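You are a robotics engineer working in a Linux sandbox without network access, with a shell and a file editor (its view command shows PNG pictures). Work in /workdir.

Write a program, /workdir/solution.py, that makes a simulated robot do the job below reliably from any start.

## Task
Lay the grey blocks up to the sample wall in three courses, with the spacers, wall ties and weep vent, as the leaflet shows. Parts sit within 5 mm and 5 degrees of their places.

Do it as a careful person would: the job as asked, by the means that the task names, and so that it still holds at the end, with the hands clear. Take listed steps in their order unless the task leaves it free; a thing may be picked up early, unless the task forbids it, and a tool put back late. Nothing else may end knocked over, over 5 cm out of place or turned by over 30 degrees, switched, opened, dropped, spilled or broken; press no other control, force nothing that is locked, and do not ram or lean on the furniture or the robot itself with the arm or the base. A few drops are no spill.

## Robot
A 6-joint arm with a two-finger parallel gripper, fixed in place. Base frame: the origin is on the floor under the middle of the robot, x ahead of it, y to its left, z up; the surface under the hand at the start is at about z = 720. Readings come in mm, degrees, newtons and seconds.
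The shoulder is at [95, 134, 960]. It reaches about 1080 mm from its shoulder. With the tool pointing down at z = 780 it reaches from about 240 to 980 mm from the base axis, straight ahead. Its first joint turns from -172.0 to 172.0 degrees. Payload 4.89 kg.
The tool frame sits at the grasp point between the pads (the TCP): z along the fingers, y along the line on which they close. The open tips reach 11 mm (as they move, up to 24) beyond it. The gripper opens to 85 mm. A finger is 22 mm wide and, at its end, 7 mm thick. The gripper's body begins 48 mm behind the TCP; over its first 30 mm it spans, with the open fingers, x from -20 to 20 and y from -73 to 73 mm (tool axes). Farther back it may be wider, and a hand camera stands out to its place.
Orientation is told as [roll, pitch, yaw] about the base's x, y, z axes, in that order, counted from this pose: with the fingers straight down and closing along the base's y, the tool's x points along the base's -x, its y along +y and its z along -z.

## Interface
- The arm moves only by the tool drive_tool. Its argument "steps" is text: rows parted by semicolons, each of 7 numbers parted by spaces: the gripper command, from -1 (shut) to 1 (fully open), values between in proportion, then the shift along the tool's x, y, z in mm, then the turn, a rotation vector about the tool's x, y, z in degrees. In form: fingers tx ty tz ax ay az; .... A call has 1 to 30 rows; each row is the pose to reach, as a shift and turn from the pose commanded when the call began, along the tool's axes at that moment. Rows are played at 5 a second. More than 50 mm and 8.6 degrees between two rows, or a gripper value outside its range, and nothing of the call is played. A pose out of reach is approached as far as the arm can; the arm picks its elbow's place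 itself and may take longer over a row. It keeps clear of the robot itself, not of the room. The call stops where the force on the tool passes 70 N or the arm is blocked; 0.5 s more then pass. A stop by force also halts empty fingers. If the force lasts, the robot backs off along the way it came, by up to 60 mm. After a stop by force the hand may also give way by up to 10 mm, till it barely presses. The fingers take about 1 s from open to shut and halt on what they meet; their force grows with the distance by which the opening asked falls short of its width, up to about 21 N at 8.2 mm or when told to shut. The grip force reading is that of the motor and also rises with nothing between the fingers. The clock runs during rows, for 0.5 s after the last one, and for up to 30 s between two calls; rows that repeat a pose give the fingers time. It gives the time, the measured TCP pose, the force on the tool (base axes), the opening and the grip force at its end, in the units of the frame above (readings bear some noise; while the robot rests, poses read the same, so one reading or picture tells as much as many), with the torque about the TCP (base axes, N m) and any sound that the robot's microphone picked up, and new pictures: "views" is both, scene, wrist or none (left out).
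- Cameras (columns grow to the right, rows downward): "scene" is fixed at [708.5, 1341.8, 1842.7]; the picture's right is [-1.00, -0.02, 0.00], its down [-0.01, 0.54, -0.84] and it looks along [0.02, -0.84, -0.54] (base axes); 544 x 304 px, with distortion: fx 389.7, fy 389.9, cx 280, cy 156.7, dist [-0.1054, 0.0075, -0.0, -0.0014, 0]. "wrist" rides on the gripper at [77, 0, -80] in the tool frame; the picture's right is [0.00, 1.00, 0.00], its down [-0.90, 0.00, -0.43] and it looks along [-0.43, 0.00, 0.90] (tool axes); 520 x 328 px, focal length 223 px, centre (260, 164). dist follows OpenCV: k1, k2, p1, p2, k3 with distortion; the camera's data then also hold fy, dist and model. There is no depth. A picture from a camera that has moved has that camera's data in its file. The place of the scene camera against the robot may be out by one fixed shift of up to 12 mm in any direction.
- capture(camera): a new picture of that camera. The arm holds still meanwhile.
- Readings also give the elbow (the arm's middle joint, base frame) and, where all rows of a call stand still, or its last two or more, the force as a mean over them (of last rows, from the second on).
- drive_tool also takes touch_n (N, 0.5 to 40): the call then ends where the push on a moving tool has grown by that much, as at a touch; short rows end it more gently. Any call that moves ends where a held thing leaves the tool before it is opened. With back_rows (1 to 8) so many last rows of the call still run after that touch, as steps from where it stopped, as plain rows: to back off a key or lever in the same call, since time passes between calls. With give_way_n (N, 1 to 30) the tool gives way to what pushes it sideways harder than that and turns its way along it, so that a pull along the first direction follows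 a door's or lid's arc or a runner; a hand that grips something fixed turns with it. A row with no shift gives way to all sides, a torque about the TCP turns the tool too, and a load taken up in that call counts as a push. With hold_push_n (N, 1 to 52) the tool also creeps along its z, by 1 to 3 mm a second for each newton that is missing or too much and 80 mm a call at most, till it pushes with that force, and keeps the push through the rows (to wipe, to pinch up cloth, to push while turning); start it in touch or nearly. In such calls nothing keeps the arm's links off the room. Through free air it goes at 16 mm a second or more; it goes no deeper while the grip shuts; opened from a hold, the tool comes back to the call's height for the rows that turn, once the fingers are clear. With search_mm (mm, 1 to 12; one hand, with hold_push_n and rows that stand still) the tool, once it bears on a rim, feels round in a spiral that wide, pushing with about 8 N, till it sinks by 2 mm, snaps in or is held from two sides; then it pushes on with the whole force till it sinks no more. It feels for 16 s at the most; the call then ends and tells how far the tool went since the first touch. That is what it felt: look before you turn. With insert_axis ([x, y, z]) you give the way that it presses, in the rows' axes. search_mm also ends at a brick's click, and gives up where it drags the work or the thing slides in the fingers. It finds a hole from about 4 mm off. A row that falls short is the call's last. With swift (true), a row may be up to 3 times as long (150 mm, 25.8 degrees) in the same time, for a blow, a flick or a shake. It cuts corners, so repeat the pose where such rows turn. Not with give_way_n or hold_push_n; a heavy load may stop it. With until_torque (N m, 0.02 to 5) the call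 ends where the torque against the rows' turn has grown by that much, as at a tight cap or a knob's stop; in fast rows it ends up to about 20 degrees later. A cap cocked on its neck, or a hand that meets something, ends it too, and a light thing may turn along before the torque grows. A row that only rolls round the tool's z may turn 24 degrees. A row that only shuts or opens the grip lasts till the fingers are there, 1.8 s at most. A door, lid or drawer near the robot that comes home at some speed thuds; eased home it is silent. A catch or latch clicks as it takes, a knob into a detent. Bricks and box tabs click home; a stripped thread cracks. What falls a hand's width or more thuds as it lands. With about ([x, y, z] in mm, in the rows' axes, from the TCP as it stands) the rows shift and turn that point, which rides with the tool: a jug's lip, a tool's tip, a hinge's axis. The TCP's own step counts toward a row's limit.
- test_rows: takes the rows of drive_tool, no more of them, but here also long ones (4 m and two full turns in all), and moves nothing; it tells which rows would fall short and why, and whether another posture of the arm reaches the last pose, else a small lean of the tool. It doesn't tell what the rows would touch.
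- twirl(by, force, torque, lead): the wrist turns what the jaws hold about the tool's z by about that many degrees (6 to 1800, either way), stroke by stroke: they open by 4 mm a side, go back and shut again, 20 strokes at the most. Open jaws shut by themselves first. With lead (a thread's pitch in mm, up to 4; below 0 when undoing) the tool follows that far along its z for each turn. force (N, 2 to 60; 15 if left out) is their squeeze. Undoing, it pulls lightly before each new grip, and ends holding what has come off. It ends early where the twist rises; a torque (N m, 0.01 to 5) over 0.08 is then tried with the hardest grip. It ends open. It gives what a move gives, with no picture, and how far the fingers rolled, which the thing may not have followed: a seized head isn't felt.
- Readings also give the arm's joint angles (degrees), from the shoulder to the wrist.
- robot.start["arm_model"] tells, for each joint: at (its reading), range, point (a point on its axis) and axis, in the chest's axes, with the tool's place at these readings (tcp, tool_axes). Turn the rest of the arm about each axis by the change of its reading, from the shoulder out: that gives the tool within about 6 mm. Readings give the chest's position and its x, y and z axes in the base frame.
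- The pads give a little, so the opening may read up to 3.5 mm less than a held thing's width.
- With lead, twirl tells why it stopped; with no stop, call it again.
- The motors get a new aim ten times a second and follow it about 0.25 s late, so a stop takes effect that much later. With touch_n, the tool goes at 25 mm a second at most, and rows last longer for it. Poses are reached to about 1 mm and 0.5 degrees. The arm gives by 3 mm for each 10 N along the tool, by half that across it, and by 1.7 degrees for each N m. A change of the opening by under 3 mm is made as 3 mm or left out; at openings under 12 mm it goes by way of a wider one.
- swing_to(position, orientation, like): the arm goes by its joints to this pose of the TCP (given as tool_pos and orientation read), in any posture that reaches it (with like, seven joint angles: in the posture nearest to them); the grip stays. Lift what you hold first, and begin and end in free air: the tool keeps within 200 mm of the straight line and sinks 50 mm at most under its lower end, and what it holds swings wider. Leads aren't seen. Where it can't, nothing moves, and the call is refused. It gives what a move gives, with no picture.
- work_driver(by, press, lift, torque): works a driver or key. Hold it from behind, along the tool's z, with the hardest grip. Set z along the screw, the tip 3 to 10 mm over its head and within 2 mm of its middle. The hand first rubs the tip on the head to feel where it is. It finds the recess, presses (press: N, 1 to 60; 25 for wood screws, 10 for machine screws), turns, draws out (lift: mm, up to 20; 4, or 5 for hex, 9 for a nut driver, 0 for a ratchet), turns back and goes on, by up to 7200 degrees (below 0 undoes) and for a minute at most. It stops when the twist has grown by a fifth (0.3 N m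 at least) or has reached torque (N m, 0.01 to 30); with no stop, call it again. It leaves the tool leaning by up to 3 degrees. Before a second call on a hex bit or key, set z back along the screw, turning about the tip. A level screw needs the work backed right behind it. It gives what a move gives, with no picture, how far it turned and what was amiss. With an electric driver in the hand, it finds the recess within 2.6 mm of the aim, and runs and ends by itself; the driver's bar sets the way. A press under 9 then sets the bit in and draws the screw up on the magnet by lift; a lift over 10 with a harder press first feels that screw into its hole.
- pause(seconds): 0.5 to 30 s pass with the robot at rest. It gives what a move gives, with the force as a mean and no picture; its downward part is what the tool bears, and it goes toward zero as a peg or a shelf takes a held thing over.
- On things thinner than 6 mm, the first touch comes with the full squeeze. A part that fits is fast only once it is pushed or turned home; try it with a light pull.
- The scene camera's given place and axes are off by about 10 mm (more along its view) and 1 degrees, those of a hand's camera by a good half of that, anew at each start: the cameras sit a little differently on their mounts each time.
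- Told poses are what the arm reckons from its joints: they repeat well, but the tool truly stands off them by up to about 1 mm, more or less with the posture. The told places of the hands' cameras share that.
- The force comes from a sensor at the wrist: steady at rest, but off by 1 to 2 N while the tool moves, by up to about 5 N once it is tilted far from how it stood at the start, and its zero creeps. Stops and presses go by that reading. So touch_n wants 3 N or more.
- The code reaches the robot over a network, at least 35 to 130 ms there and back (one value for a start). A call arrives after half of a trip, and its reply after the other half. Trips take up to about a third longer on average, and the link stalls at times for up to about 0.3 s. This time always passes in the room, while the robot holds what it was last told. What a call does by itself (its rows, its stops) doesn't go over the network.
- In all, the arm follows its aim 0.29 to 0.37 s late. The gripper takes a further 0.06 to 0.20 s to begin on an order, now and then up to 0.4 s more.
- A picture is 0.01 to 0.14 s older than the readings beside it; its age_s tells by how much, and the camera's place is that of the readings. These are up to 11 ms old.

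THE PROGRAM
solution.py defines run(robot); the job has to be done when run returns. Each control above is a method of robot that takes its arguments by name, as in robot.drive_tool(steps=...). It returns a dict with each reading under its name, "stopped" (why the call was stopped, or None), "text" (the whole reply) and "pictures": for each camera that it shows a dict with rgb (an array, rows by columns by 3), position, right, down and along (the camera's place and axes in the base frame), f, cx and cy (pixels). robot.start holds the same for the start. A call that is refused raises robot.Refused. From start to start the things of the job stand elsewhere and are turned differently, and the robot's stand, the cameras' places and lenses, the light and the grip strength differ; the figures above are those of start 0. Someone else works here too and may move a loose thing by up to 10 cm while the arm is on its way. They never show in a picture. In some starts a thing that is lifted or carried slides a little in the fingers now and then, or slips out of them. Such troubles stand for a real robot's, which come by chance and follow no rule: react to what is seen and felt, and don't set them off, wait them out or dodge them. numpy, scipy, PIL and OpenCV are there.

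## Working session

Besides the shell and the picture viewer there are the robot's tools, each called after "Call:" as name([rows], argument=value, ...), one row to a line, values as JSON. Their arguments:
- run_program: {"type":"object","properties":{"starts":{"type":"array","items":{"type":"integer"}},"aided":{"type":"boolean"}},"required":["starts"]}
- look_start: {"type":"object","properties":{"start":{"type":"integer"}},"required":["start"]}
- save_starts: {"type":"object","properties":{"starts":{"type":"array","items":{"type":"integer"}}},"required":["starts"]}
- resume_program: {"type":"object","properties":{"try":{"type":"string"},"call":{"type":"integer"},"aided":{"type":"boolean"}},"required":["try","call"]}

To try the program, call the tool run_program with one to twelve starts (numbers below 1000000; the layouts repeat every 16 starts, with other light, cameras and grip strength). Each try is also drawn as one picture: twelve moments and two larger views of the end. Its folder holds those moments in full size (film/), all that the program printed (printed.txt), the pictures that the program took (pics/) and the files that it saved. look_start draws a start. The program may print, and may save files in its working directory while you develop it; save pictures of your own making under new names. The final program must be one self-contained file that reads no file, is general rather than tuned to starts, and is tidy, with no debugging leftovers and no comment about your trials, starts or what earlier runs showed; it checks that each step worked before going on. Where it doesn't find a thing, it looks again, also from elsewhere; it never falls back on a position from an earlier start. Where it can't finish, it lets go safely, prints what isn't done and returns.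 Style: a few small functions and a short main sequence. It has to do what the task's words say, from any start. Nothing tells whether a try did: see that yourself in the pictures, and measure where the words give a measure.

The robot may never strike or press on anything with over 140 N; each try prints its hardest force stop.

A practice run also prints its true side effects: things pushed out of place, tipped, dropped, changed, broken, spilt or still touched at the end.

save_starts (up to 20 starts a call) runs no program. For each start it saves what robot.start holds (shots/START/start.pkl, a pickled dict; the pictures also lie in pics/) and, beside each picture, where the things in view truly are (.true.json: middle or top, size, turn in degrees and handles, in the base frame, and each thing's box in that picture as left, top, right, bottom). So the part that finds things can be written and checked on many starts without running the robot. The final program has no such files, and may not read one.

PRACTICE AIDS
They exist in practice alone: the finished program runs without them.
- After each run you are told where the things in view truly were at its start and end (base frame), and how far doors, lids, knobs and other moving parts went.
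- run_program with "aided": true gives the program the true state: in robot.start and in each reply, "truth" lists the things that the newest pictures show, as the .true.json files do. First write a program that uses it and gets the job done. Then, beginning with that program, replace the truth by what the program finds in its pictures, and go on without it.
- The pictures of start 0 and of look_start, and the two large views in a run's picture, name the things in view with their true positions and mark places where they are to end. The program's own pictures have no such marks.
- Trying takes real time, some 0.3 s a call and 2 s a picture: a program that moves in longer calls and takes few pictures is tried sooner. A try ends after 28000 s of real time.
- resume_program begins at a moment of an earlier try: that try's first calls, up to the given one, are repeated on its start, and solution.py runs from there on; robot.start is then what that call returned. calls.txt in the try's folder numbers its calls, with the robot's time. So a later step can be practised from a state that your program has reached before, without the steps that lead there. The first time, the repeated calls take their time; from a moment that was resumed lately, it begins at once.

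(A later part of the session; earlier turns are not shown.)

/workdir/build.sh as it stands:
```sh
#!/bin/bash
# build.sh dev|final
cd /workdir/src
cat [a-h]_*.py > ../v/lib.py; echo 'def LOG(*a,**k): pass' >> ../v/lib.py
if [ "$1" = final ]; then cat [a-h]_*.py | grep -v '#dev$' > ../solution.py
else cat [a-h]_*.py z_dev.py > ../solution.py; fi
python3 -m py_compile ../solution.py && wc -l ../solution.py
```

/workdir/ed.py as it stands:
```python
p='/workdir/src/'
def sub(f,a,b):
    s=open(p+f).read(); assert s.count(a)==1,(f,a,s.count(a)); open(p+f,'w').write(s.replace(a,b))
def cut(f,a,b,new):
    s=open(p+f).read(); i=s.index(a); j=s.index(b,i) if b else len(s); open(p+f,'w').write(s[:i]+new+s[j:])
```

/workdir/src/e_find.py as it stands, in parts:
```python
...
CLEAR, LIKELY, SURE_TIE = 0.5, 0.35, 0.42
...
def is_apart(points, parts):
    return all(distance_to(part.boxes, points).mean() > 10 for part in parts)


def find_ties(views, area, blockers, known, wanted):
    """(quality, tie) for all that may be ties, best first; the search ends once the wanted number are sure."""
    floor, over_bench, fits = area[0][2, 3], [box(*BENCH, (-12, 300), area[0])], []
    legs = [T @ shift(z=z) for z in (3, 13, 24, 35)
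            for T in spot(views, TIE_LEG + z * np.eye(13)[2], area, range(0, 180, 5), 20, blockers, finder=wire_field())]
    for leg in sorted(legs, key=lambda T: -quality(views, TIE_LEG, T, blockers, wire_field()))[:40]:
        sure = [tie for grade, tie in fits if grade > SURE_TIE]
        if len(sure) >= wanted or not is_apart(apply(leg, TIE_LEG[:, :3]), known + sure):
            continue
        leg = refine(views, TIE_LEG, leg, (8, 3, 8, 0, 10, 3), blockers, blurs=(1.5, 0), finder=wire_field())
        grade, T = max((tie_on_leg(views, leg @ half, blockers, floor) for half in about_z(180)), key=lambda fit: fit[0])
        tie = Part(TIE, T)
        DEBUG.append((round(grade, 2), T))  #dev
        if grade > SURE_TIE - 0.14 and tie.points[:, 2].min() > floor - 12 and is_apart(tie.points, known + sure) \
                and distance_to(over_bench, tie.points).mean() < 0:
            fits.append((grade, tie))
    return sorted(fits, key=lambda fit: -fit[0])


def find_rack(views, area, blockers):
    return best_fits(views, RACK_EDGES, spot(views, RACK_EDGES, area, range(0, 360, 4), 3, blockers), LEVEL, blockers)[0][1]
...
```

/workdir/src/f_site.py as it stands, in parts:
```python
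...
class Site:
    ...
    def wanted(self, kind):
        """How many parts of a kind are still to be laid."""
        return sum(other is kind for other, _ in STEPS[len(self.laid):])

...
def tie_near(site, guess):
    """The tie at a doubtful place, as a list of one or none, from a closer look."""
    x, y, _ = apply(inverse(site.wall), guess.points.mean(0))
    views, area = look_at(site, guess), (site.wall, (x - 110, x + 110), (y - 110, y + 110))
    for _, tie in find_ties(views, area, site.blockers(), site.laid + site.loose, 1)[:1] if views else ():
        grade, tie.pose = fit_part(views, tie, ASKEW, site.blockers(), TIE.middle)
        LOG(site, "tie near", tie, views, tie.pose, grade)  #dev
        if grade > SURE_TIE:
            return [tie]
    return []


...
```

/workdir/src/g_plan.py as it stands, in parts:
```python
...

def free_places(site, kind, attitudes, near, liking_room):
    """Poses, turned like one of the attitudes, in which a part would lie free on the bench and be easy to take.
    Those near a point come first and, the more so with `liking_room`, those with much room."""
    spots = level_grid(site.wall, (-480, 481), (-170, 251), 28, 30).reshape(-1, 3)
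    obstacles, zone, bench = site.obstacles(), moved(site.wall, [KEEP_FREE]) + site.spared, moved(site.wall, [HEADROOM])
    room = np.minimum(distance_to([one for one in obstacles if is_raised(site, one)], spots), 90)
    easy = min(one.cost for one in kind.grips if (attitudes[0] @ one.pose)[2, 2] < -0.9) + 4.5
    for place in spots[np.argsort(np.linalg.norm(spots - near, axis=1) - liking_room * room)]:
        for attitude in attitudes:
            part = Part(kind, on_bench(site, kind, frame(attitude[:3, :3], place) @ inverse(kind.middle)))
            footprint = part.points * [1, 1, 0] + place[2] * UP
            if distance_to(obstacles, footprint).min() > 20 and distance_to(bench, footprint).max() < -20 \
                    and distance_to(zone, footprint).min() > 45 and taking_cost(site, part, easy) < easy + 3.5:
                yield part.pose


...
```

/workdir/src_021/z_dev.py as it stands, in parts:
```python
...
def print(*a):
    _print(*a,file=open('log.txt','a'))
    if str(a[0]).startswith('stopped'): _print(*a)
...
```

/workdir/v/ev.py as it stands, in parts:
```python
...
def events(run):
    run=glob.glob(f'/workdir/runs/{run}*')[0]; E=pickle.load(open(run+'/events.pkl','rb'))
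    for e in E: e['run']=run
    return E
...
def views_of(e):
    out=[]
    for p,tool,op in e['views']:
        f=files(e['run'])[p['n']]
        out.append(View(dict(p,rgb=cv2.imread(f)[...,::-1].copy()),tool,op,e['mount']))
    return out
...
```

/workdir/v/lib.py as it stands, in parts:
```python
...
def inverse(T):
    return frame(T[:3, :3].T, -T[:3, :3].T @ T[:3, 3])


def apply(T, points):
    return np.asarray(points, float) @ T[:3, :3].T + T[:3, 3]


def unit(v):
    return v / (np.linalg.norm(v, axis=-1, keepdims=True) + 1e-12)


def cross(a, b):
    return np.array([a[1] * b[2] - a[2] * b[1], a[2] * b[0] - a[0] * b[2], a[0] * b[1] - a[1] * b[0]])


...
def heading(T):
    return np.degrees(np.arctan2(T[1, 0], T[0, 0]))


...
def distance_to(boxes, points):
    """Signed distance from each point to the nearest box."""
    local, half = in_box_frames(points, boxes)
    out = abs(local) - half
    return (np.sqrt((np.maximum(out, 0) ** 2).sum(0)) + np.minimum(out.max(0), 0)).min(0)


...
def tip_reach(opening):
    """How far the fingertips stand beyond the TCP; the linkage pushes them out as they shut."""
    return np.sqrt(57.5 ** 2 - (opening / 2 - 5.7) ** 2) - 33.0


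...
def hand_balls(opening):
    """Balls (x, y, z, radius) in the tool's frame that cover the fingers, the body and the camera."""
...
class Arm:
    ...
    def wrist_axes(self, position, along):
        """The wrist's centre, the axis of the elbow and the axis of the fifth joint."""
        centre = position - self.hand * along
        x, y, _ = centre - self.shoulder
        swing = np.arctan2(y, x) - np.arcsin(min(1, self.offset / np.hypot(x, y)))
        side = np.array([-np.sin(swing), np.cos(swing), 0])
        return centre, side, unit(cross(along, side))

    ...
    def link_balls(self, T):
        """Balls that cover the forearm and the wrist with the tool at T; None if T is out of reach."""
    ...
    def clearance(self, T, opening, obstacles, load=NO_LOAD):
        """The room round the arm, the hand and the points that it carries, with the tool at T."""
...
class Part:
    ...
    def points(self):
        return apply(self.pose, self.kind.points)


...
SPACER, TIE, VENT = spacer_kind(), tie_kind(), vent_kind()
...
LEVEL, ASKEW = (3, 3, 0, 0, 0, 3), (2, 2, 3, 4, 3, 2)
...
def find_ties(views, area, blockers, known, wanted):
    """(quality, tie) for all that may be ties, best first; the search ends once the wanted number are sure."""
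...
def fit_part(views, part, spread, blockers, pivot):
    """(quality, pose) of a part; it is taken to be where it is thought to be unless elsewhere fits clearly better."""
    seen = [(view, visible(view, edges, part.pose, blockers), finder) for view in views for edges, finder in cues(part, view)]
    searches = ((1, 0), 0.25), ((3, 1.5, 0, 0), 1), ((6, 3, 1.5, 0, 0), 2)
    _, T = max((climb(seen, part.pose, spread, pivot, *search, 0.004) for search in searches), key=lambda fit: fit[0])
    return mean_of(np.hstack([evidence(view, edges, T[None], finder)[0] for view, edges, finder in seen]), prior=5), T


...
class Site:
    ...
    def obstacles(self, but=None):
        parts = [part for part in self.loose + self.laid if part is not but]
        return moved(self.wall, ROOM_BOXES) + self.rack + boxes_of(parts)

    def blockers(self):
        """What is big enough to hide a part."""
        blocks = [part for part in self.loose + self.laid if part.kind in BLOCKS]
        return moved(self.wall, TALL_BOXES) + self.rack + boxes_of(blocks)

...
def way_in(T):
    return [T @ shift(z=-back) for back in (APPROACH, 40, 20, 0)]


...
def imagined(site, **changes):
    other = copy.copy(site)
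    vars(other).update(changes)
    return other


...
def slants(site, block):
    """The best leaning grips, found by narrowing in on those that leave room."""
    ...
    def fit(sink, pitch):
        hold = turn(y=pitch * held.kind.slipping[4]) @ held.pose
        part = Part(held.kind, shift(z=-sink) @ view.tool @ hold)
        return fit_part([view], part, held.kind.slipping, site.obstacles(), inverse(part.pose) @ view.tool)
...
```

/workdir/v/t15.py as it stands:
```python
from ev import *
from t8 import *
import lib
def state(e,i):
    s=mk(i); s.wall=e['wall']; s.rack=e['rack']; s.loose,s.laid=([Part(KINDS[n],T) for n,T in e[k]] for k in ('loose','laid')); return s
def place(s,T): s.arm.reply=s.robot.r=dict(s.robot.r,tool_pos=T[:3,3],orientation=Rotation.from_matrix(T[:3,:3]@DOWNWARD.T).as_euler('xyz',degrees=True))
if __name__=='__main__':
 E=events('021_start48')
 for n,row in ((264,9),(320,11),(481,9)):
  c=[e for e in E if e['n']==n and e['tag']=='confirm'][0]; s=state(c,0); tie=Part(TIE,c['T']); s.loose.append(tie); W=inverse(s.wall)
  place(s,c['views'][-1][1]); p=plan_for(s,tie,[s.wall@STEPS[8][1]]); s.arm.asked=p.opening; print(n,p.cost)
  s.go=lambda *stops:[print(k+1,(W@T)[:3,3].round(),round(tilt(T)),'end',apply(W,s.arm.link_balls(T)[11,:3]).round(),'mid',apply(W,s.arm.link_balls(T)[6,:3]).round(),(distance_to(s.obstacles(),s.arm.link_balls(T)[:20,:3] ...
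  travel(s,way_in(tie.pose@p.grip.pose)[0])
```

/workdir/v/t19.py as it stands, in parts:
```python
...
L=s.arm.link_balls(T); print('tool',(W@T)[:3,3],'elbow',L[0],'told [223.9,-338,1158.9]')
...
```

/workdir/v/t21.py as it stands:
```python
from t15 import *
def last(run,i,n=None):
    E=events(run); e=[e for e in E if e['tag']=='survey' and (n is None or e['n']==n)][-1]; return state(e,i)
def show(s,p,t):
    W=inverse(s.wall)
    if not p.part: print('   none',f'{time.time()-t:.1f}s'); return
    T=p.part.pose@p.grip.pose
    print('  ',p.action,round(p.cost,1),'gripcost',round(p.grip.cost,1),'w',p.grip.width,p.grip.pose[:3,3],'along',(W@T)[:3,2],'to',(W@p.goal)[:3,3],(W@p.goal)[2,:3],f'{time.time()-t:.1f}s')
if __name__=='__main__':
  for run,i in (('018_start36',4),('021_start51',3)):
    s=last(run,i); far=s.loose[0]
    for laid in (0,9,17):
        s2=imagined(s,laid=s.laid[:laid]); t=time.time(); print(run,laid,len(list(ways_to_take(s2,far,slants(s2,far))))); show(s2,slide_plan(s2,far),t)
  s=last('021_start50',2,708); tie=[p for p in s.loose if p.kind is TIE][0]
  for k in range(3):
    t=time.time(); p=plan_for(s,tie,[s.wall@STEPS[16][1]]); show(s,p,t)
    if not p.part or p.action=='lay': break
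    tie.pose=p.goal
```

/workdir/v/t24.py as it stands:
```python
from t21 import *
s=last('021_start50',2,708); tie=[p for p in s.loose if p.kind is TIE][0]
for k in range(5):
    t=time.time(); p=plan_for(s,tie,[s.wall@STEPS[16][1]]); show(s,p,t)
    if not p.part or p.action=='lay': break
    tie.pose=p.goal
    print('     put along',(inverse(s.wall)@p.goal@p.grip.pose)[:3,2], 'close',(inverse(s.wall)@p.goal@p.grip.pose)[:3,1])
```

```bash
cd /workdir && python3 - <<'EOF'
from ed import *
sub('g_plan.py',"""    easy = min(one.cost for one in kind.grips if (attitudes[0] @ one.pose)[2, 2] < -0.9) + 4.5
""","""    easy = easiest_grip(Part(kind, attitudes[0])).cost + 4.5
""")
sub('g_plan.py',"""def free_places(""","""def easiest_grip(part):
    \"\"\"The cheapest grip from above that keeps the fingertips off what the part lies on.\"\"\"
    floor = part.points[:, 2].min()
    return next(one for one in part.kind.grips
                if (T := part.pose @ one.pose)[2, 2] < -0.9 and T[2, 3] - tip_reach(one.width) > floor + 1)


def free_places(""")
EOF
./build.sh dev && cd v && OMP_NUM_THREADS=1 python3 t24.py
```

```text
1466 ../solution.py
   set aside 37.1 gripcost 27.0 w 4.8 [  0.     3.69 -32.81] along [-0.03  0.66 -0.75] to [  -0.   -184.87    2.4 ] [ 0.  0. -1.] 25.8s
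     put along [-0.71  0.   -0.71] close [-0. -1. -0.]
   set aside 37.4 gripcost 27.0 w 4.8 [ -0.    28.31 -32.81] along [ 0.71 -0.   -0.71] to [  -4.92 -184.87   18.4 ] [0. 1. 0.] 36.3s
     put along [-0.71  0.   -0.71] close [ 0.  1. -0.]
   lay 22.0 gripcost 15.0 w 4.8 [-44.    28.31  12.31] along [ 0.71 -0.   -0.71] to [  0.   94.7 134.2] [0. 0. 1.] 0.8s
```

```bash
cd /workdir/v && cat > t26.py <<'EOF'
from t21 import *
s=last('021_start51',3); far=s.loose[0]; W=inverse(s.wall)
print('shoulder',apply(W,s.arm.shoulder),'block',(W@far.pose)[:3,3],heading(W@far.pose),'dist',np.linalg.norm((far.pose[:3,3]-s.arm.shoulder)[:2]), 'base', far.pose[:3,3], heading(far.pose))
print(s.arm.upper,s.arm.fore,s.arm.offset,s.arm.wrist,s.arm.hand)
print([(p.kind.name,apply(W,p.pose[:3,3]).round()[:2]) for p in s.loose])
s=imagined(s,laid=[])
obs=s.obstacles(far)
res=[]
for one in slants(s,far)[:6]:
    T=far.pose@one.pose; L=s.arm.link_balls(T); H=hand_balls(one.width+9)
    if L is None: print('none'); continue
    dl=distance_to(obs,L[:,:3])-L[:,3]; dh=distance_to(obs,apply(T,H[:,:3]))-H[:,3]
    print(round(one.cost,1),one.width,one.pose[:3,3].round(),(W@T)[:3,2],'link',dl.min().round(),dl.argmin(),apply(W,L[dl.argmin(),:3]).round(),'hand',dh.min().round(),H[dh.argmin()],[round(s.arm.clearance(U,one.width+9,obs)) if s.arm.link_balls(U) is not None else None for U in way_in(T)])
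EOF
OMP_NUM_THREADS=1 python3 t26.py; python3 lg.py 021_start51 | cut -c1-170 | head -30; ls ../runs/021_start51/film
```

```text
shoulder [ 302.21 -581.86  240.13] block [-407.34  296.69    0.  ] 124.29197126472475 dist 1129.2960902433347 base [1182.75 -121.36  719.87] -10.807768404009467
425.00620626947733 391.94655228513153 134.03234999999998 99.91125000000004 242.07788
[('block', array([-407.,  297.]))]
11.3 56 [-94.  -0.  56.] [-0.3   0.45 -0.84] link -9.0 11 [-123.  109.  205.] hand 26.0 [  0.  -65.5 -82.    0. ] [34, 26, 9, -9]
11.5 56 [-94.   0.  55.] [-0.32  0.47 -0.82] link -16.0 11 [-119.  105.  198.] hand 25.0 [  0.  -65.5 -70.    0. ] [34, 21, 2, -16]
11.8 57 [-90.   0.  54.] [-0.3   0.48 -0.82] link -16.0 11 [-127.  106.  197.] hand 27.0 [  0. -66. -82.   0.] [35, 20, 1, -16]
11.9 57 [-92.  -0.  54.] [-0.34  0.45 -0.83] link -15.0 11 [-115.  111.  199.] hand 22.0 [  0. -66. -82.   0.] [29, 20, 2, -15]
11.9 57 [-94.   0.  54.] [-0.28  0.48 -0.83] link -13.0 11 [-130.  104.  200.] hand 28.0 [  0. -66. -70.   0.] [38, 24, 5, -13]
12.2 57 [-94.   0.  53.] [-0.27  0.5  -0.82] link -16.0 11 [-131.  101.  197.] hand 29.0 [  0. -66. -70.   0.] [39, 21, 3, -16]
== 021_start51 stopped: the
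   [38] survey B(-361,5
   [38 t57] plan set aside spacer [  1. -54.   0.] cost 6.7 open 76 tilt 0 to [ 120. -140.    0.]
   looking again: stopped in row 7: the held thing left the tool; the commanded pose is now the measured one
   [84] survey B(-352,5
   [101 t171] plan slide block [-337.  270.    0.] cost 14.2 open 84 tilt 21 to [-330.  160.    0.]
   106 confirm block q0.06 at -337.4 270.2 -0.0 | 0.0 0.0 118.0 d 0.0 -0.3 0.0 0.0 0.0 0.7
   looking again: the block is not where it was
   [128] survey B(-403,
   [164 t283] down stoppe[ 0.   0.3 -6.1]
   253 held tie q0.28 at -100.8 94.0 119.1 | -0.9 1.5 89.9 d -0.5 -0.8 -1.5 -0.9 1.6 -0.3
   276 held tie q0.3 at 102.4 92.4 119.0 | -1.3 -0.7 89.9 d -0.6 -1.1 -1.6 -1.4 -0.9 -0.3
   293 held block q0.56 at 0.6 0.9 101.0 | -0.1 -0.3 0.3 d 0.6 -0.3 -5.8 -0.3 -0.4 0.0
   looking again: stopped in row 7: the held thing left the tool; the commanded pose is now the measured one
   [348] survey B(-407,
   looking again: the block cannot be taken where it lies
   [495] survey B(-407,
   looking again: the block cannot be taken where it lies
   [515] survey B(-407,
   looking again: the block cannot be taken where it lies
   stopped: the block could not be laid; not laid: block
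   min q {'spacer': 0.27, 'block': 0.06, 'vent': 0.52, 'tie': 0.28, 'half block': 0.5}
00_0s.png
01_39s.png
02_86s.png
03_127s.png
04_188s.png
05_269s.png
06_382s.png
07_546s.png
08_754s.png
09_891s.png
10_1050s.png
11_1203s.png
```

```bash
cd /workdir && grep -n "blocked" runs/021_start48/log.txt | head; grep -n "blocked" runs/021_start48/calls.txt | cut -c1-260 | head; cat src/dev_cab.py; ls runs | tail -8; ls -t v/*.py | head -20; diff src_021/b_arm.py src/b_arm.py
```

```text
86:looking again: stopped in row 9: the arm was blocked (forearm on something outside); the commanded pose is now the measured one
95:looking again: stopped in row 11: the arm was blocked (forearm on something outside); the commanded pose is now the measured one
105:looking again: stopped in row 11: the arm was blocked (forearm on something outside); the commanded pose is now the measured one
118:looking again: stopped in row 9: the arm was blocked (forearm on something outside); the commanded pose is now the measured one
127:looking again: stopped in row 11: the arm was blocked (forearm on something outside); the commanded pose is now the measured one

PROBES=[((490,250,330),(1,0,0),0),((490,200,330),(1,0,0),0),((490,250,170),(1,0,0),0),((500,150,330),(1,0,0),0),((520,110,330),(1,0,0),0),((540,0,330),(1,0,0),0),
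        ((590,50,330),(0,1,0),50),((590,50,170),(0,1,0),50),((560,50,330),(0,1,0),50),((490,330,100),(1,0,0),20)]
def probe_pose(site,p,bearing):
    ob=site.airspace()
    c=[site.wall@shift(*p)@turn(z=bearing)@turn(y=-62)@frame(DOWNWARD,0)@turn(z=r) for r in (0,180,90,-90)]
    return max(c,key=lambda T:site.arm.clearance(T,0,ob))
def _run(robot):
    site=Site(robot); find_wall(site); W=inverse(site.wall); site.arm.set_fingers(0)
    for p,d,b in PROBES:
        T=probe_pose(site,p,b)
        if site.arm.clearance(T,0,site.airspace())<20: _print(p,'skipped'); continue
        try:
            travel(site,T); s=site.arm.move(shift(*site.wall[:3,:3]@np.array(d)*150)@T,touch_n=4)
            _print(p,d,'tip',apply(W@site.arm.tool,(0,0,tip_reach(0))).round(1),s and s[:70]); site.go(T)
        except Trouble as t: _print(p,'trouble',t); return
021_start59
021_start61
021_start62
021_start63
022_start48
023_start48
024_start58
025_start48
v/t26.py
v/lib.py
v/t25.py
v/t24.py
v/t23.py
v/t22.py
v/t21.py
v/fake.py
v/t20.py
v/t18.py
v/t19.py
v/t17.py
v/t16.py
v/t15.py
v/mc.py
v/t14.py
v/t13.py
v/t12.py
v/t11.py
v/t10.py
82,85c82,84
<         links = [(elbow, 60, end, 12), (elbow + 80 * side, 60, end, 8), (end - 30 * side, 46, fourth, 7),
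<                  (fourth - 30 * fifth, 46, centre, 6), (centre - 30 * T[:3, 2], 46, centre, 2)]
<         return np.vstack([np.outer(np.arange(n) / (n - 1), (*b - a, 46 - radius)) + (*a, radius)
<                           for a, radius, b, n in links])
---
>         links = [(elbow, end, 67, 12), (elbow + 80 * side, end, 67, 8), (end - 30 * side, fourth, 50, 7),
>                  (fourth - 30 * fifth, centre, 50, 6), (centre - 30 * T[:3, 2], centre, 50, 2)]
>         return np.vstack([np.outer(np.arange(n) / (n - 1), (*b - a, 0)) + (*a, radius) for a, b, radius, n in links])
118c117,118
<         return "the arm fell short" if max(gap(self.tool, poses[-1])) > 8 else None
---
>         is_short = "out of reach" in self.reply["text"] and max(gap(self.tool, poses[-1])) > 3
>         return "the arm fell short" if is_short else None
```

View /workdir/runs/021_start51/film.png

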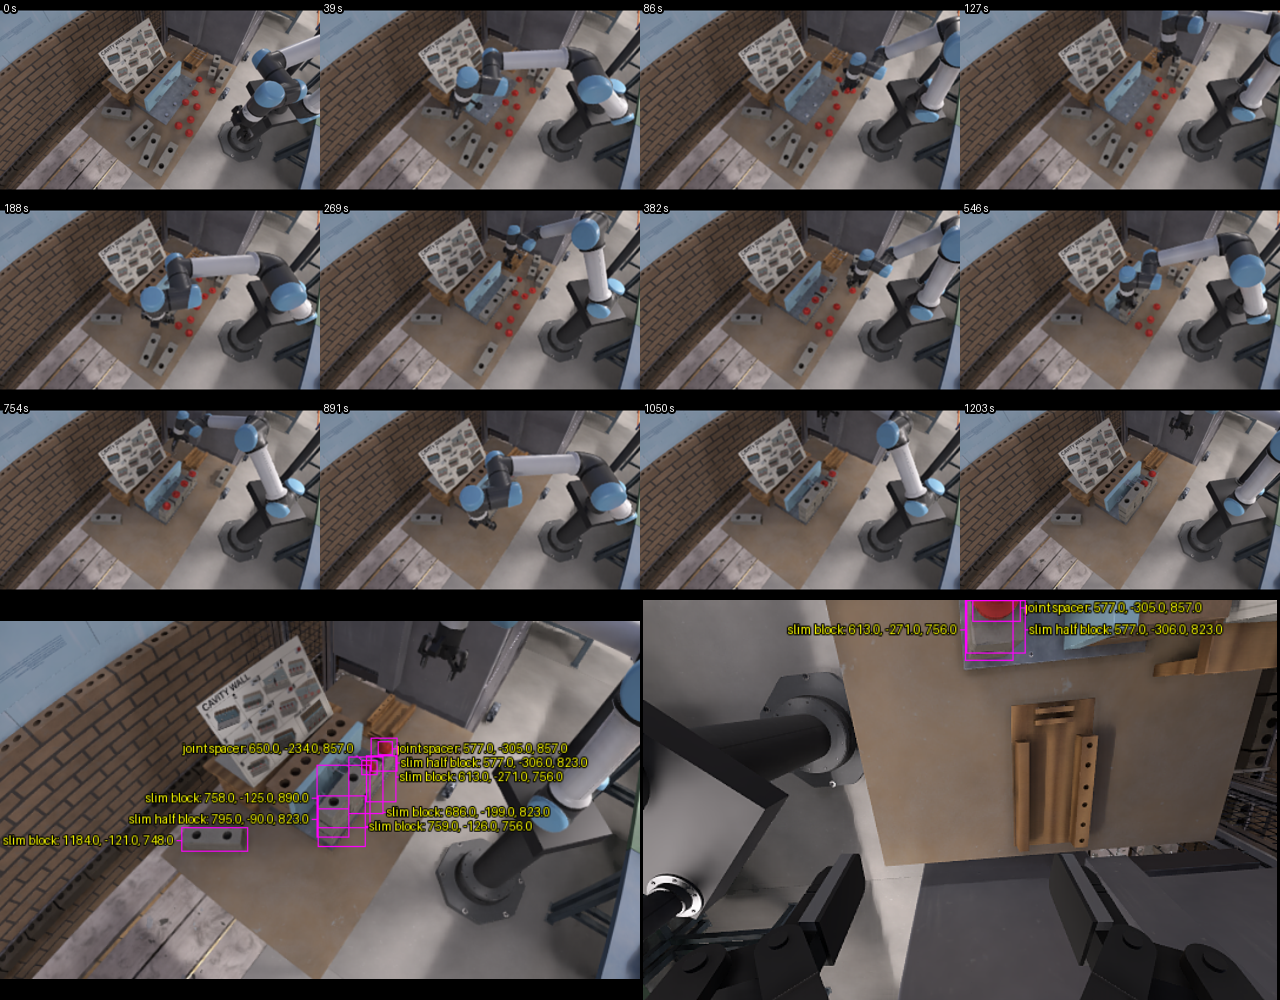

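```bash
cd /workdir/v && for f in t16 t17 t18 t19; do echo "# $f"; cat $f.py | head -24; done; head -c 600 ../runs/021_start48/calls.txt; sed -n '266,268p' ../runs/021_start48/calls.txt | cut -c1-400; cat ../runs/025_start48/printed.txt | head -30; cat ../runs/023_start48/printed.txt | head -20
```

```text
# t16
from ev import *
E=events('021_start48'); V=[(e,v) for e in E if e['views'] and e['n']<700 for v in views_of(e)]
w=E[0]['wall']; tgt=apply(w,(570,174,250)); out=[]
for e,v in V:
    loc=apply(inverse(v.camera),tgt); p=v.project(tgt)
    if loc[2]>20 and -60<p[0]<580 and -60<p[1]<390: out.append((v,e['n']))
print(len(out))
sel=[]
for v,n in out:
    if all(gap(v.camera,u.camera)[0]>60 or gap(v.camera,u.camera)[1]>25 for u,_ in sel): sel.append((v,n))
ed=np.vstack([outline(b,12) for b in ROOM_BOXES[7:9]]); ed[:,6:12]=0
ims=[]
for v,n in sel[:6]:
    v.shot[0]['rgb']=(255*(v.shot[0]['rgb']/255)**0.6).astype(np.uint8)
    keep=apply(inverse(v.camera)@w,ed[:,:3])[:,2]>20
    ims.append(overlay(v,[(ed[keep],w,(0,255,0))],1.2,f'{n} {apply(inverse(w),v.eye).round()}'))
tiles(ims,3)
# t17
from t8 import *
exec(open('../src/dev_cab.py').read())
s=mk(0); W=inverse(s.wall)
for p,d,b in PROBES:
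    T=probe_pose(s,p,b); U=shift(*s.wall[:3,:3]@np.array(d)*100)@T; L=s.arm.link_balls(U)
    print(p,round(s.arm.clearance(T,0,s.airspace()),1),L is not None and (distance_to(s.obstacles(),L[:,:3])-L[:,3]).min().round(),apply(W@T,(0,0,24)).round())
# t18
from t15 import *
for run in sorted(glob.glob('/workdir/runs/021_*')+glob.glob('/workdir/runs/018_*')):
    i=int(run.split('start')[-1])%16
    if i in (12,) or run.endswith('58'): continue
    out={}
    for e in events(os.path.basename(run)):
        if not e['views'] or e['wall'] is None or e['rack'] is None: continue
        s=state(e,i)
        for _,T,_ in e['views']:
            L=s.arm.link_balls(T)
            if L is None: continue
            d=distance_to(moved(s.wall,ROOM_BOXES),L[:,:3])
            for name,ks in (('line',range(11)),('end',[11]),('cap',[20]),('w1',range(22,28)),('w2',range(28,35))):
                k=min(ks,key=lambda k:d[k])
                if d[k]<min(78,out.get(name,(99,))[0]): out[name]=(round(float(d[k])),e['n'],apply(inverse(s.wall),L[k,:3]).round().astype(int).tolist())
    print(run[-11:],out)
# t19
from t15 import *
E=events('021_start48'); s=state(E[-1],0); W=inverse(s.wall); m=s.robot.start['arm_model']
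T=frame(Rotation.from_euler('xyz',[0,0.4,16.6],degrees=True).as_matrix()@DOWNWARD,[537.9,-720.4,817.8])
L=s.arm.link_balls(T); print('tool',(W@T)[:3,3],'elbow',L[0],'told [223.9,-338,1158.9]')
print('elbow',apply(W,L[0,:3]),'end',apply(W,L[11,:3]),'cap',apply(W,L[20,:3]),'fourth',apply(W,L[26,:3]))
ob=moved(s.wall,ROOM_BOXES[7:9]); print(distance_to(ob,L[:,:3]).round())
print(np.array(m['point']).round(1)); print(np.array(m['axis']).round(2), m['at'])
1 1.9 s drive_tool
2 2.0 s capture
3 6.1 s drive_tool
4 6.2 s capture
5 8.8 s drive_tool
6 8.8 s capture
7 12.0 s drive_tool
8 12.0 s capture
9 15.0 s drive_tool
10 15.0 s capture
11 20.0 s drive_tool
12 20.1 s capture
13 22.2 s drive_tool
14 22.3 s capture
15 25.4 s drive_tool
16 25.6 s capture
17 28.7 s drive_tool
18 28.8 s capture
19 33.3 s drive_tool
20 33.4 s capture
21 35.5 s drive_tool
22 35.7 s capture
23 38.2 s drive_tool
24 38.3 s capture
25 40.0 s drive_tool
26 40.1 s capture
27 42.8 s drive_tool
28 42.9 s capture
29 45.2 s drive_tool
30 45.3 s capture
31 48.0 s drive_tool
32 48.1 s266 519.4 s drive_tool
267 519.5 s capture
268 521.8 s drive_tool
time_s: 193.4
tool_pos: [966.1, -142.7, 775.5]
orientation: [22.9, 4.6, -134.3]
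ft_force: [8.2, -4.7, 8.7]
torque: [0.19, -0.29, -0.4]
opening: 61.9
grip_force: 28.0
joint angles: [-15.5, 64.1, 0.0, 54.1, 140.6, 97.0, 118.3]
elbow: [429.9, -95.0, 1144.9]
joints allow a turn about the tool's z of: [50.0, -290.0]
chest position: [-0.3, -0.1, 960.1]
chest axes: [[1.0, 0.0, 0.0001], [0.0, 1.0, 0.0001], [-0.0001, -0.0001, 1.0]]
[537.9, -720.4, 817.8] [0.0, 0.4, 16.6] [-65.2, 62.0, 0.0, 42.6, 104.6, 90.4, -81.9] [223.9, -338.0, 1158.9] stopped in row 9: the arm was blocked (forearm on something outside); the commanded pose is now the measured one
```

```bash
cd /workdir/v && cat >> t19.py <<'EOF'
c,side,fifth=s.arm.wrist_axes(T[:3,3],T[:3,2]); ax=unit(L[11,:3]-L[0,:3]); nrm=cross(ax,side)
print('side',W[:3,:3]@side,'forearm',W[:3,:3]@ax,'normal',W[:3,:3]@nrm)
for k in (8,9,10,11):
    p=L[k,:3]; g=np.array([(distance_to(ob,p[None]-d)-distance_to(ob,p[None]+d))[0]/2 for d in (side,ax,nrm)]); print(k,distance_to(ob,p[None]),g)
EOF
python3 t19.py
```

```text
tool [426.53 262.97  98.32] elbow [ 217.21 -340.76 1159.06   67.  ] told [223.9,-338,1158.9]
elbow [ 383.58 -232.13  439.57] end [515.72 123.29 340.5 ] cap [543.84 112.84 340.5 ] fourth [390.17 169.97 340.5 ]
[264. 249. 237. 225. 213. 201. 189. 177. 165. 139. 106.  74. 337. 307. 277. 248. 218. 184. 129.  74.  67.  73.  88. 108. 131. 155. 180. 193. 181. 172. 163. 154. 145.
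 145. 145.]
[[ 60.    0.    0. ]
 [ 94.7 133.6   0. ]
 [ 94.7 133.6   0. ]
 [ 54.7   8.6 424.9]
 [431.7 -89.3 381.5]
 [463.6  33.6 381.5]
 [560.4   8.6 281.4]]
[[ 0.    0.    1.  ]
 [ 0.25  0.97  0.  ]
 [ 0.    0.    0.  ]
 [ 0.25  0.97  0.  ]
 [-0.25 -0.97  0.  ]
 [-0.97  0.25  0.  ]
 [-0.    0.   -1.  ]] [-14.56, -0.99, 0.0, 97.36, 96.31, 89.95, -14.49]
side [-0.94  0.35  0.  ] forearm [ 0.34  0.91 -0.25] normal [0.09 0.24 0.97]
8 [165.32] [-0.94  0.34  0.09]
9 [139.4] [-0.24  0.94  0.25]
10 [106.24] [-0.31  0.92  0.24]
11 [74.28] [-0.45  0.87  0.23]
```

```bash
cd /workdir && python3 - <<'EOF'
from ed import *
sub('b_arm.py',"""        links = [(elbow, end, 67, 12), (elbow + 80 * side, end, 67, 8), (end - 30 * side, fourth, 50, 7),
                 (fourth - 30 * fifth, centre, 50, 6), (centre - 30 * T[:3, 2], centre, 50, 2)]""",
"""        links = [(elbow, elbow + 80 * side, 67, 3), (elbow, end, 52, 14), (end - 30 * side, end, 54, 2),
                 (end, fourth, 50, 6), (fourth - 30 * fifth, centre, 50, 6), (centre - 30 * T[:3, 2], centre, 50, 2)]""")
EOF
./build.sh dev && cd v && sed -i '/^  s=last(.021_start50/,$d' t21.py && OMP_NUM_THREADS=1 python3 t21.py
```

```text
1466 ../solution.py
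018_start36 0 90
   slide 18.2 gripcost 14.2 w 69 [-62.76   4.17  44.48] along [-0.18  0.43 -0.89] to [-360.  100.    0.] [0. 0. 1.] 2.9s
018_start36 9 90
   slide 18.2 gripcost 14.2 w 69 [-62.76   4.17  44.48] along [-0.18  0.43 -0.89] to [-360.  100.    0.] [0. 0. 1.] 3.1s
018_start36 17 90
   slide 18.5 gripcost 14.2 w 68 [-60.5    3.79  44.93] along [-0.21  0.42 -0.89] to [-360.  100.    0.] [0. 0. 1.] 3.4s
021_start51 0 6
   slide 21.6 gripcost 12.2 w 58 [-93.3   -0.77  53.28] along [-0.36  0.4  -0.84] to [-360.  160.    0.] [0. 0. 1.] 2.1s
021_start51 9 15
   slide 20.4 gripcost 11.3 w 56 [-93.76   0.    55.91] along [-0.31  0.45 -0.84] to [-360.  160.    0.] [0. 0. 1.] 2.9s
021_start51 17 15
   none 5.9s
```

```bash
cd /workdir/v && cat t13.py t20.py; (OMP_NUM_THREADS=1 python3 mc.py 1 0 > mc_a.txt 2>&1 &) ; python3 lg.py 021_start48 200 | cut -c1-220 | head -40
```

```text
from ev import *
for run in ('018_start32','018_start36','018_start38','018_start42','018_start44','018_start40'):
  for e in events(run):
    if e['tag']=='confirm' and e['part'][0]=='tie' and len(e['views'])>1:
        V=views_of(e); w=e['wall']; tie=Part(TIE,e['T']); c=apply(inverse(w),tie.points.mean(0))
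        known=[Part(KINDS[n],T) for n,T in e['loose']+e['laid']]
        bl=moved(w,TALL_BOXES)+boxes_of([p for p in known if p.kind in (FULL,HALF)])
        DEBUG.clear(); t=time.time(); F=find_ties(V,(w,(c[0]-110,c[0]+110),(c[1]-110,c[1]+110)),bl,known,1)
        print(run,e['n'],len(V),c.round(),round(e['grade'],2),'true',round(tie_grade(V,e['T'],bl),2),[(float(g),round(float(abs(Part(TIE,U).points-tie.points).max()),1)) for g,U in DEBUG][:6],f'{time.time()-t:.1f}s')
from t15 import *
ims=[]
E=events('021_start48'); e=[e for e in E if e['n']==44][0]; P0=[T for n,T in P[0]['parts'] if n=='tie']
for v in views_of(e): ims.append(overlay(v,[(TIE_LINES[::2],T,(0,255,0)) for T in P0],1.2))
E=events('021_start50')
for e in E:
    if e['tag']=='survey' and e['n']>300: print(e['n'],[(apply(inverse(e['wall']),Part(TIE,T).points.mean(0)).round().tolist(),Rotation.from_matrix((inverse(e['wall'])@T)[:3,:3]).as_euler('xyz',degrees=True).round().tolist()) for n,T in e['loose'] if n=='tie'])
e=[e for e in E if e['n']==708][0]; s=[e for e in E if e['tag']=='survey' and e['n']>=708][0]
for v in views_of(e): ims.append(overlay(v,[(TIE_LINES[::2],T,(0,255,0)) for n,T in s['loose'] if n=='tie'],1.2))
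tiles(ims,3)
== 021_start48 stopped: the
   [44 t82] tie near 240 138 [np.float64(0.35), np.float64(0.35), np.float64(0.35), np.float64(0.35)]
   [51 t100] tie near 240 138 [np.float64(0.34), np.float64(0.34)]
   [58 t119] tie near 240 138 [np.float64(0.44), np.float64(0.32)]
   [58] survey B(-427,-126), B(-378,244), B(-405,-25), B(268,-166), B(-391,81), H(316,287), H(376,-38), s(-215,-60), s(151,-73), s(-98,-83), s(45,-52), s(-156,-173), s(-265,-158), s(125,-168), s(-15,-146
   [58 t119] plan set aside spacer [ 45. -52.   0.] cost 7.5 open 76 tilt 0 to [ 450. -170.    0.]
   [90 t177] plan slide block [-378.  244.    0.] cost 16.1 open 85 tilt 22 to [-360.  160.    0.]
   looking again: the arm fell short
   [125 t251] tie near 241 138 [np.float64(0.34), np.float64(0.33), np.float64(0.3)]
   [125] survey B(-427,-126), B(-405,-25), B(-361,172), B(296,-178), H(316,287), H(376,-38), s(-215,-60), s(-265,-158), s(152,-73), s(-98,-83), s(-156,-173), s(450,-171), s(-15,-147), s(125,-169), vent(2
   154 confirm vent q0.4 at 290.1 100.1 3.8 | -0.1 -0.1 90.2 d 0.5 0.3 0.0 0.0 0.0 -0.1
   163 held vent q0.35 at -1.6 5.7 12.9 | 0.6 0.3 89.7 d -0.5 0.8 0.2 0.5 -0.0 0.1
   175 held spacer q0.22 at -152.7 0.5 86.1 | -0.1 -0.5 134.9 d 0.3 0.3 0.4 -0.2 -0.2 0.0
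   192 held spacer q0.22 at -51.0 -0.5 84.4 | 1.0 0.2 134.9 d 0.1 0.7 -0.5 1.0 0.4 -0.0
   [241 t461] plan lay tie [248.  21.  30.] cost 14.3 open 63 tilt 20 to [-102.   95.   68.]
   250 held tie q0.28 at -103.0 94.4 121.6 | 2.8 -1.1 90.0 d -0.1 0.9 0.1 2.5 -1.2 -0.3
   looking again: stopped in row 9: the arm was blocked (forearm on something outside); the commanded pose is now the measured o
   [287 t558] tie near 498 442 [np.float64(0.31), np.float64(0.3), np.float64(0.29)]
   [293 t572] tie near 241 138 [np.float64(0.33), np.float64(0.33), np.float64(0.33)]
   [300 t590] tie near 241 138 [np.float64(0.34), np.float64(0.34), np.float64(0.3)]
   [307 t609] tie near 241 138 [np.float64(0.34), np.float64(0.34)]
   [307] survey B(-427,-126), B(-405,-25), B(-361,172), H(316,287), H(376,-38), s(-156,-173), s(450,-171), s(-15,-147), s(124,-168), tie(395,301,t15)
   [313 t623] is_laid tie q0.00 at 99.5 96.5 66.9 | 0.0 -0.1 90.1 d 1.8 2.1 -0.7 0.0 -0.1 0.1
   looking again: stopped in row 11: the arm was blocked (forearm on something outside); the commanded pose is now the measured 
   [347 t701] tie near 241 138 [np.float64(0.31), np.float64(0.29)]
   [354 t719] tie near 241 138 [np.float64(0.32), np.float64(0.32)]
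   [361 t738] tie near 241 138 [np.float64(0.34), np.float64(0.32)]
   [368 t757] tie near 241 138 [np.float64(0.33), np.float64(0.33), np.float64(0.33), np.float64(0.3)]
   [375 t776] tie near 241 138 [np.float64(0.33), np.float64(0.33), np.float64(0.29)]
   [375] survey B(-427,-126), B(-361,172), B(-405,-25), H(316,287), H(376,-38), s(-156,-173), s(450,-170), s(-15,-147), s(124,-169), tie(394,301,t14)
   [381 t791] is_laid tie q-0.01 at 101.4 93.7 67.7 | 0.0 -0.0 90.3 d -1.0 0.2 0.2 0.0 -0.0 0.3
   looking again: stopped in row 11: the arm was blocked (forearm on something outside); the commanded pose is now the measured 
   [415 t868] tie near 240 138 [np.float64(0.34), np.float64(0.34)]
   [422 t886] tie near 240 138 [np.float64(0.43), np.float64(0.33), np.float64(0.33), np.float64(0.28), np.float64(0.28)]
   [422] survey B(-427,-126), B(-361,172), B(-405,-25), H(316,287), H(376,-38), s(-156,-173), s(124,-168), s(450,-171), s(-15,-146), tie(394,301,t14), tie(372,257,t60)
   428 confirm tie q0.01 at 373.0 257.6 139.0 | 45.9 46.4 -58.5 d 0.0 0.5 -0.8 1.3 0.7 1.1
   looking again: the tie is not where it was
   [454 t957] tie near 241 139 [np.float64(0.34), np.float64(0.31)]
   [461 t976] tie near 241 139 [np.float64(0.3), np.float64(0.29), np.float64(0.29)]
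   [468 t995] tie near 241 139 [np.float64(0.34)]
```

```bash
cd /workdir/v && cat > t27.py <<'EOF'
from t15 import *
for run in sys.argv[1:]:
  i=int(run.split('start')[-1])%16; seen={}
  for e in events(run):
    if e['tag'].startswith('tie near') and e['views']:
        x,y=map(float,e['tag'].split()[2:4]); key=(round(x/15),round(y/15))
        seen[key]=seen.get(key,0)+1
        if seen[key]>3: continue
        s=state(e,i if i!=12 else 0); V=views_of(e); t=time.time()
        known=[p for p in s.laid+s.loose]
        F=find_ties(V,(s.wall,(x-110,x+110),(y-110,y+110)),s.blockers(),known,1)
        out=''
        for g,tie in F[:1]:
            g2,T=fit_part(V,tie,ASKEW,s.blockers(),TIE.middle); L=inverse(s.wall)@T
            out=f"{g:.2f} -> {g2:.2f} at {apply(L,TIE.middle[:3,3]).round()} {Rotation.from_matrix(L[:3,:3]).as_euler('xyz',degrees=True).round()}"
        print(run,e['n'],x,y,len(V),out,f'{time.time()-t:.0f}s',flush=True)
EOF
OMP_NUM_THREADS=1 python3 t27.py 021_start48 021_start50 021_start52 021_start58 021_start62
```

```text
021_start48 44 240.0 138.0 3 0.35 -> 0.41 at [241. 137.  15.] [  1. -14. -82.] 4s
021_start48 51 240.0 138.0 3 0.33 -> 0.39 at [241. 137.  15.] [  2. -14. -82.] 8s
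021_start48 58 240.0 138.0 3 0.32 -> 0.37 at [241. 136.  15.] [ -0. -13. -82.] 5s
021_start48 287 498.0 442.0 1  1s
021_start48 1296 287.0 426.0 1  1s
021_start50 44 389.0 191.0 3 0.48 -> 0.52 at [391. 191.  16.] [  6. -14. 173.] 3s
021_start50 118 390.0 191.0 3 0.48 -> 0.51 at [390. 192.  16.] [  6. -14. 173.] 3s
021_start50 309 506.0 175.0 3 0.53 -> 0.54 at [387. 188.   9.] [-178.   -0. -179.] 4s
021_start50 315 506.0 175.0 3 0.44 -> 0.49 at [506. 175.  26.] [   8.  -22. -111.] 3s
021_start50 535 -591.0 -249.0 3  3s
021_start50 541 -601.0 -250.0 3  3s
021_start50 544 585.0 331.0 1  1s
021_start50 570 473.0 39.0 3 0.29 -> 0.28 at [436.  49.  18.] [-100.   -0. -180.] 6s
021_start50 576 472.0 38.0 3  5s
021_start50 582 438.0 30.0 3 0.29 -> 0.28 at [444.  52.  21.] [112.  -0.  -0.] 4s
021_start50 588 372.0 157.0 3 0.40 -> 0.40 at [387. 187.   9.] [-179.   -1. -179.] 6s
021_start50 594 -38.0 -48.0 3 0.31 -> 0.27 at [ 66. -37.  25.] [-115.   -1.  180.] 4s
021_start50 600 -38.0 -50.0 3 0.38 -> 0.32 at [ -1. -34.  18.] [-114.   -6. -178.] 3s
021_start50 652 -563.0 -238.0 3  2s
021_start50 658 -580.0 -242.0 3  2s
021_start50 690 445.0 30.0 3 0.29 -> 0.30 at [373. 155.  22.] [ 22.   1. 180.] 8s
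021_start50 696 466.0 39.0 3 0.29 -> 0.29 at [398. 170.  21.] [   1.   -0. -180.] 8s
021_start50 702 466.0 39.0 3  5s
021_start50 708 388.0 187.0 3 0.44 -> 0.47 at [387. 188.   9.] [-179.   -1. -179.] 3s
021_start50 760 -594.0 -249.0 3  3s
021_start50 765 564.0 353.0 2  6s
021_start50 837 -583.0 -241.0 3  4s
021_start50 842 566.0 357.0 2 0.31 -> 0.43 at [433. 419.  11.] [-131.   -2. -179.] 7s
021_start52 309 504.0 177.0 3 0.41 -> 0.47 at [504. 177.  30.] [-2.  3. 61.] 12s
```

```bash
cd /workdir && python3 - <<'EOF'
from ed import *
sub('f_site.py',"""        if grade > SURE_TIE:
            return [tie]""","""        if grade > LIKELY:
            return [tie]""")
sub('e_find.py',"distance_to(over_bench, tie.points).mean() < 0","distance_to(over_bench, tie.points).mean() < -8")
EOF
./build.sh dev && cd v && cat > t28.py <<'EOF'
from t15 import *
for run in sys.argv[1:]:
  i=int(run.split('start')[-1])%16; k=0
  for e in events(run):
    if e['tag']=='survey':
        s=state(e,i if i!=12 else 0)
        if not s.wanted(TIE): continue
        k+=1
        if k>6: break
        V=views_of(e); t=time.time(); s.loose=[p for p in s.loose if p.kind is not TIE]
        F=find_ties(V,(s.wall,(-590,590),(-260,440)),s.blockers(),s.laid+s.loose,s.wanted(TIE))
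        print(run,e['n'],'want',s.wanted(TIE),[(round(float(g),2),*apply(inverse(s.wall),tie.points.mean(0)).round().astype(int).tolist()) for g,tie in F[:6]],f'{time.time()-t:.0f}s',flush=True)
EOF
OMP_NUM_THREADS=1 python3 t28.py 021_start48 021_start50 021_start52; cat mc_a.txt
```

```text
1466 ../solution.py
021_start48 58 want 3 [(0.57, 244, -20, 14), (0.45, 432, 280, 15), (0.37, 240, 138, 15), (0.37, 240, 138, 15), (0.37, 240, 138, 15)] 24s
021_start48 125 want 3 [(0.58, 244, -20, 14), (0.48, 432, 281, 15), (0.31, 241, 138, 14), (0.29, 433, 285, 27)] 21s
021_start48 307 want 2 [(0.48, 432, 281, 15), (0.31, 241, 138, 15), (0.31, 241, 138, 15)] 26s
021_start48 375 want 2 [(0.48, 431, 281, 16), (0.38, 241, 138, 15), (0.38, 241, 138, 15), (0.38, 241, 138, 15), (0.38, 241, 138, 15), (0.28, 315, 405, 20)] 22s
021_start48 422 want 2 [(0.46, 431, 281, 15), (0.34, 240, 138, 15)] 25s
021_start48 468 want 2 [(0.48, 431, 281, 15)] 23s
021_start50 44 want 3 [(0.49, 214, 39, 25), (0.47, 506, 174, 26), (0.42, 389, 191, 18)] 8s
021_start50 118 want 3 [(0.65, -151, -171, 16), (0.45, 390, 191, 17), (0.44, 505, 174, 26)] 12s
021_start50 315 want 2 [(0.41, 506, 175, 26), (0.37, 387, 187, 8), (0.37, 387, 187, 8), (0.3, 404, 170, 16), (0.3, 398, 30, 46)] 21s
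021_start50 503 want 1 [(0.32, 387, 188, 11), (0.32, 387, 188, 11), (0.3, 404, 171, 16)] 19s
021_start50 544 want 1 [(0.35, 372, 155, 17), (0.32, -104, 19, 44), (0.3, -55, 54, 22), (0.29, -105, 21, 44), (0.29, 207, 11, 24)] 19s
021_start50 600 want 1 [(0.4, 387, 188, 9), (0.39, 387, 188, 10), (0.37, 372, 155, 16), (0.32, -43, -50, 52), (0.29, -215, 185, 24)] 20s
021_start52 38 want 3 [(0.59, 355, 106, 31), (0.58, 425, 106, 30), (0.46, 504, 177, 31), (0.32, -66, -31, 18), (0.31, -76, -43, 23)] 8s
021_start52 84 want 3 [(0.6, 425, 107, 31), (0.58, 355, 107, 31), (0.43, 504, 177, 30)] 7s
021_start52 309 want 1 [(0.4, 504, 177, 30), (0.4, 504, 177, 30), (0.31, 30, 95, 25), (0.3, 404, 413, 15), (0.29, 32, 102, 26), (0.28, -324, 370, 42)] 24s
   aside spacer [ 450. -170.    0.]
   1 slide block at [-376.  244.    0.] cost 14.9 gripcost 12.2 open 85 tilt 20
   slide 1 block [-376.  244.] 0 -> [-360.  160.] 0 roll 20 x 83
   7 lay tie at [249.  21.  33.] cost 12.9 gripcost 6.0 open 63 tilt 21
   8 lay tie at [393. 302.  32.] cost 13.4 gripcost 6.0 open 63 tilt 21
   10 slide half block at [316. 287.   0.] cost 17.2 gripcost 12.5 open 80 tilt 21
   slide 10 half block [316. 287.] 83 -> [330. 250.] 83 roll 20 x 17
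   16 lay tie at [245.  98.  33.] cost 22.4 gripcost 15.0 open 14 tilt 21
0 laid 19 rows 1795 65s
   aside spacer [  90. -170.    0.]
   8 lay tie at [453.  94.  35.] cost 11.6 gripcost 8.0 open 46 tilt 0
   9 lay block at [-342.  164.    0.] cost 10.1 gripcost 6.0 open 82 tilt 30
1 laid 19 rows 1841 48s
   aside tie [-108. -170.   32.]
   aside spacer [  60. -170.    0.]
   aside spacer [ -90. -110.    0.]
   8 lay tie at [350. 195.  34.] cost 17.3 gripcost 15.0 open 31 tilt 17
   16 lay tie at [492. 138.  47.] cost 15.1 gripcost 7.0 open 63 tilt 11
   18 lay block at [-388.  217.    0.] cost 10.2 gripcost 6.0 open 82 tilt 30
2 laid 19 rows 1962 71s
   aside spacer [ 120. -140.    0.]
   1 slide block at [-338.  269.    0.] cost 12.8 gripcost 10.0 open 82 tilt 20
   slide 1 block [-338.  269.] 117 -> [-330.  190.] 117 roll 0 x -90
3 laid 19 rows 1706 53s
   1 slide block at [-362.  230.    0.] cost 18.7 gripcost 13.8 open 85 tilt 26
   slide 1 block [-362.  230.] 177 -> [-420.   70.] 177 roll 23 x -64
   16 lay tie at [525. 215.  33.] cost 12.5 gripcost 9.0 open 63 tilt 25
4 laid 19 rows 1683 49s
   aside spacer [-120. -170.    0.]
   aside spacer [ -90. -110.    0.]
   0 slide block at [-308.  233.    0.] cost 16.2 gripcost 12.6 open 85 tilt 24
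   slide 0 block [-308.  233.] 142 -> [-330.  190.] 142 roll 13 x 34
5 laid 19 rows 1822 47s
   15 lay spacer at [247. 216.   0.] cost 15.0 gripcost 8.8 open 76 tilt 44
   16 lay tie at [442. 134.  36.] cost 18.2 gripcost 15.0 open 21 tilt 4
   slide 17 block [-346. -114.] 1 -> [-270. -170.] 1 roll 0 x 83
6 laid 19 rows 1731 69s
   1 slide block at [-299.  273.    0.] cost 10.3 gripcost 8.5 open 82 tilt 5
   slide 1 block [-299.  273.] 78 -> [-330.  190.] 78 roll 0 x -84
   1 slide block at [-437.  262.    0.] cost 13.3 gripcost 10.0 open 82 tilt 18
   slide 1 block [-437.  262.] 98 -> [-450.  130.] 98 roll 1 x -89
7 laid 19 rows 1826 51s
```

```bash
cd /workdir && python3 - <<'EOF'
from ed import *
sub('e_find.py',"""    return sorted(fits, key=lambda fit: -fit[0])


def find_rack""","""    fits.sort(key=lambda fit: -fit[0])
    return [fit for rank, fit in enumerate(fits) if is_apart(fit[1].points, [tie for _, tie in fits[:rank]])]


def find_rack""")
EOF
./build.sh dev && sleep 200; tail -n +38 v/mc_a.txt
```

```text
1467 ../solution.py
   1 slide block at [-299.  273.    0.] cost 10.3 gripcost 8.5 open 82 tilt 5
   slide 1 block [-299.  273.] 78 -> [-330.  190.] 78 roll 0 x -84
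   1 slide block at [-437.  262.    0.] cost 13.3 gripcost 10.0 open 82 tilt 18
   slide 1 block [-437.  262.] 98 -> [-450.  130.] 98 roll 1 x -89
7 laid 19 rows 1826 51s
   aside spacer [360. 250.   0.]
   0 slide block at [-317.  220.    0.] cost 17.8 gripcost 12.5 open 85 tilt 20
   slide 0 block [-317.  220.] 175 -> [-360.  160.] 150 roll 16 x -14
   15 lay spacer at [236. 219.   0.] cost 21.3 gripcost 8.8 open 76 tilt 44
8 laid 19 rows 1845 53s
   16 lay tie at [325. 163.  39.] cost 16.5 gripcost 11.0 open 53 tilt 12
9 laid 19 rows 1656 52s
   0 set aside tie at [237.  50.  33.] cost 10.8 gripcost 6.0 open 63 tilt 5
   aside tie [-108. -140.   32.]
   16 set aside tie at [552. 223.  20.] cost 27.5 gripcost 15.0 open 14 tilt 30
   aside tie [ 35. -95.  18.]
   16 lay tie at [ 35. -95.  18.] cost 21.4 gripcost 15.0 open 31 tilt 45
   18 lay block at [ 411. -143.    0.] cost 10.2 gripcost 6.0 open 82 tilt 30
10 laid 19 rows 1942 106s
   1 slide block at [-368.  227.    0.] cost 14.8 gripcost 12.0 open 85 tilt 19
   slide 1 block [-368.  227.] 59 -> [-360.  130.] 59 roll 19 x -83
   15 set aside block at [-360.  130.    0.] cost 10.9 gripcost 4.0 open 82 tilt 20
   aside block [  60. -170.    0.]
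11 laid 19 rows 1667 31s
```

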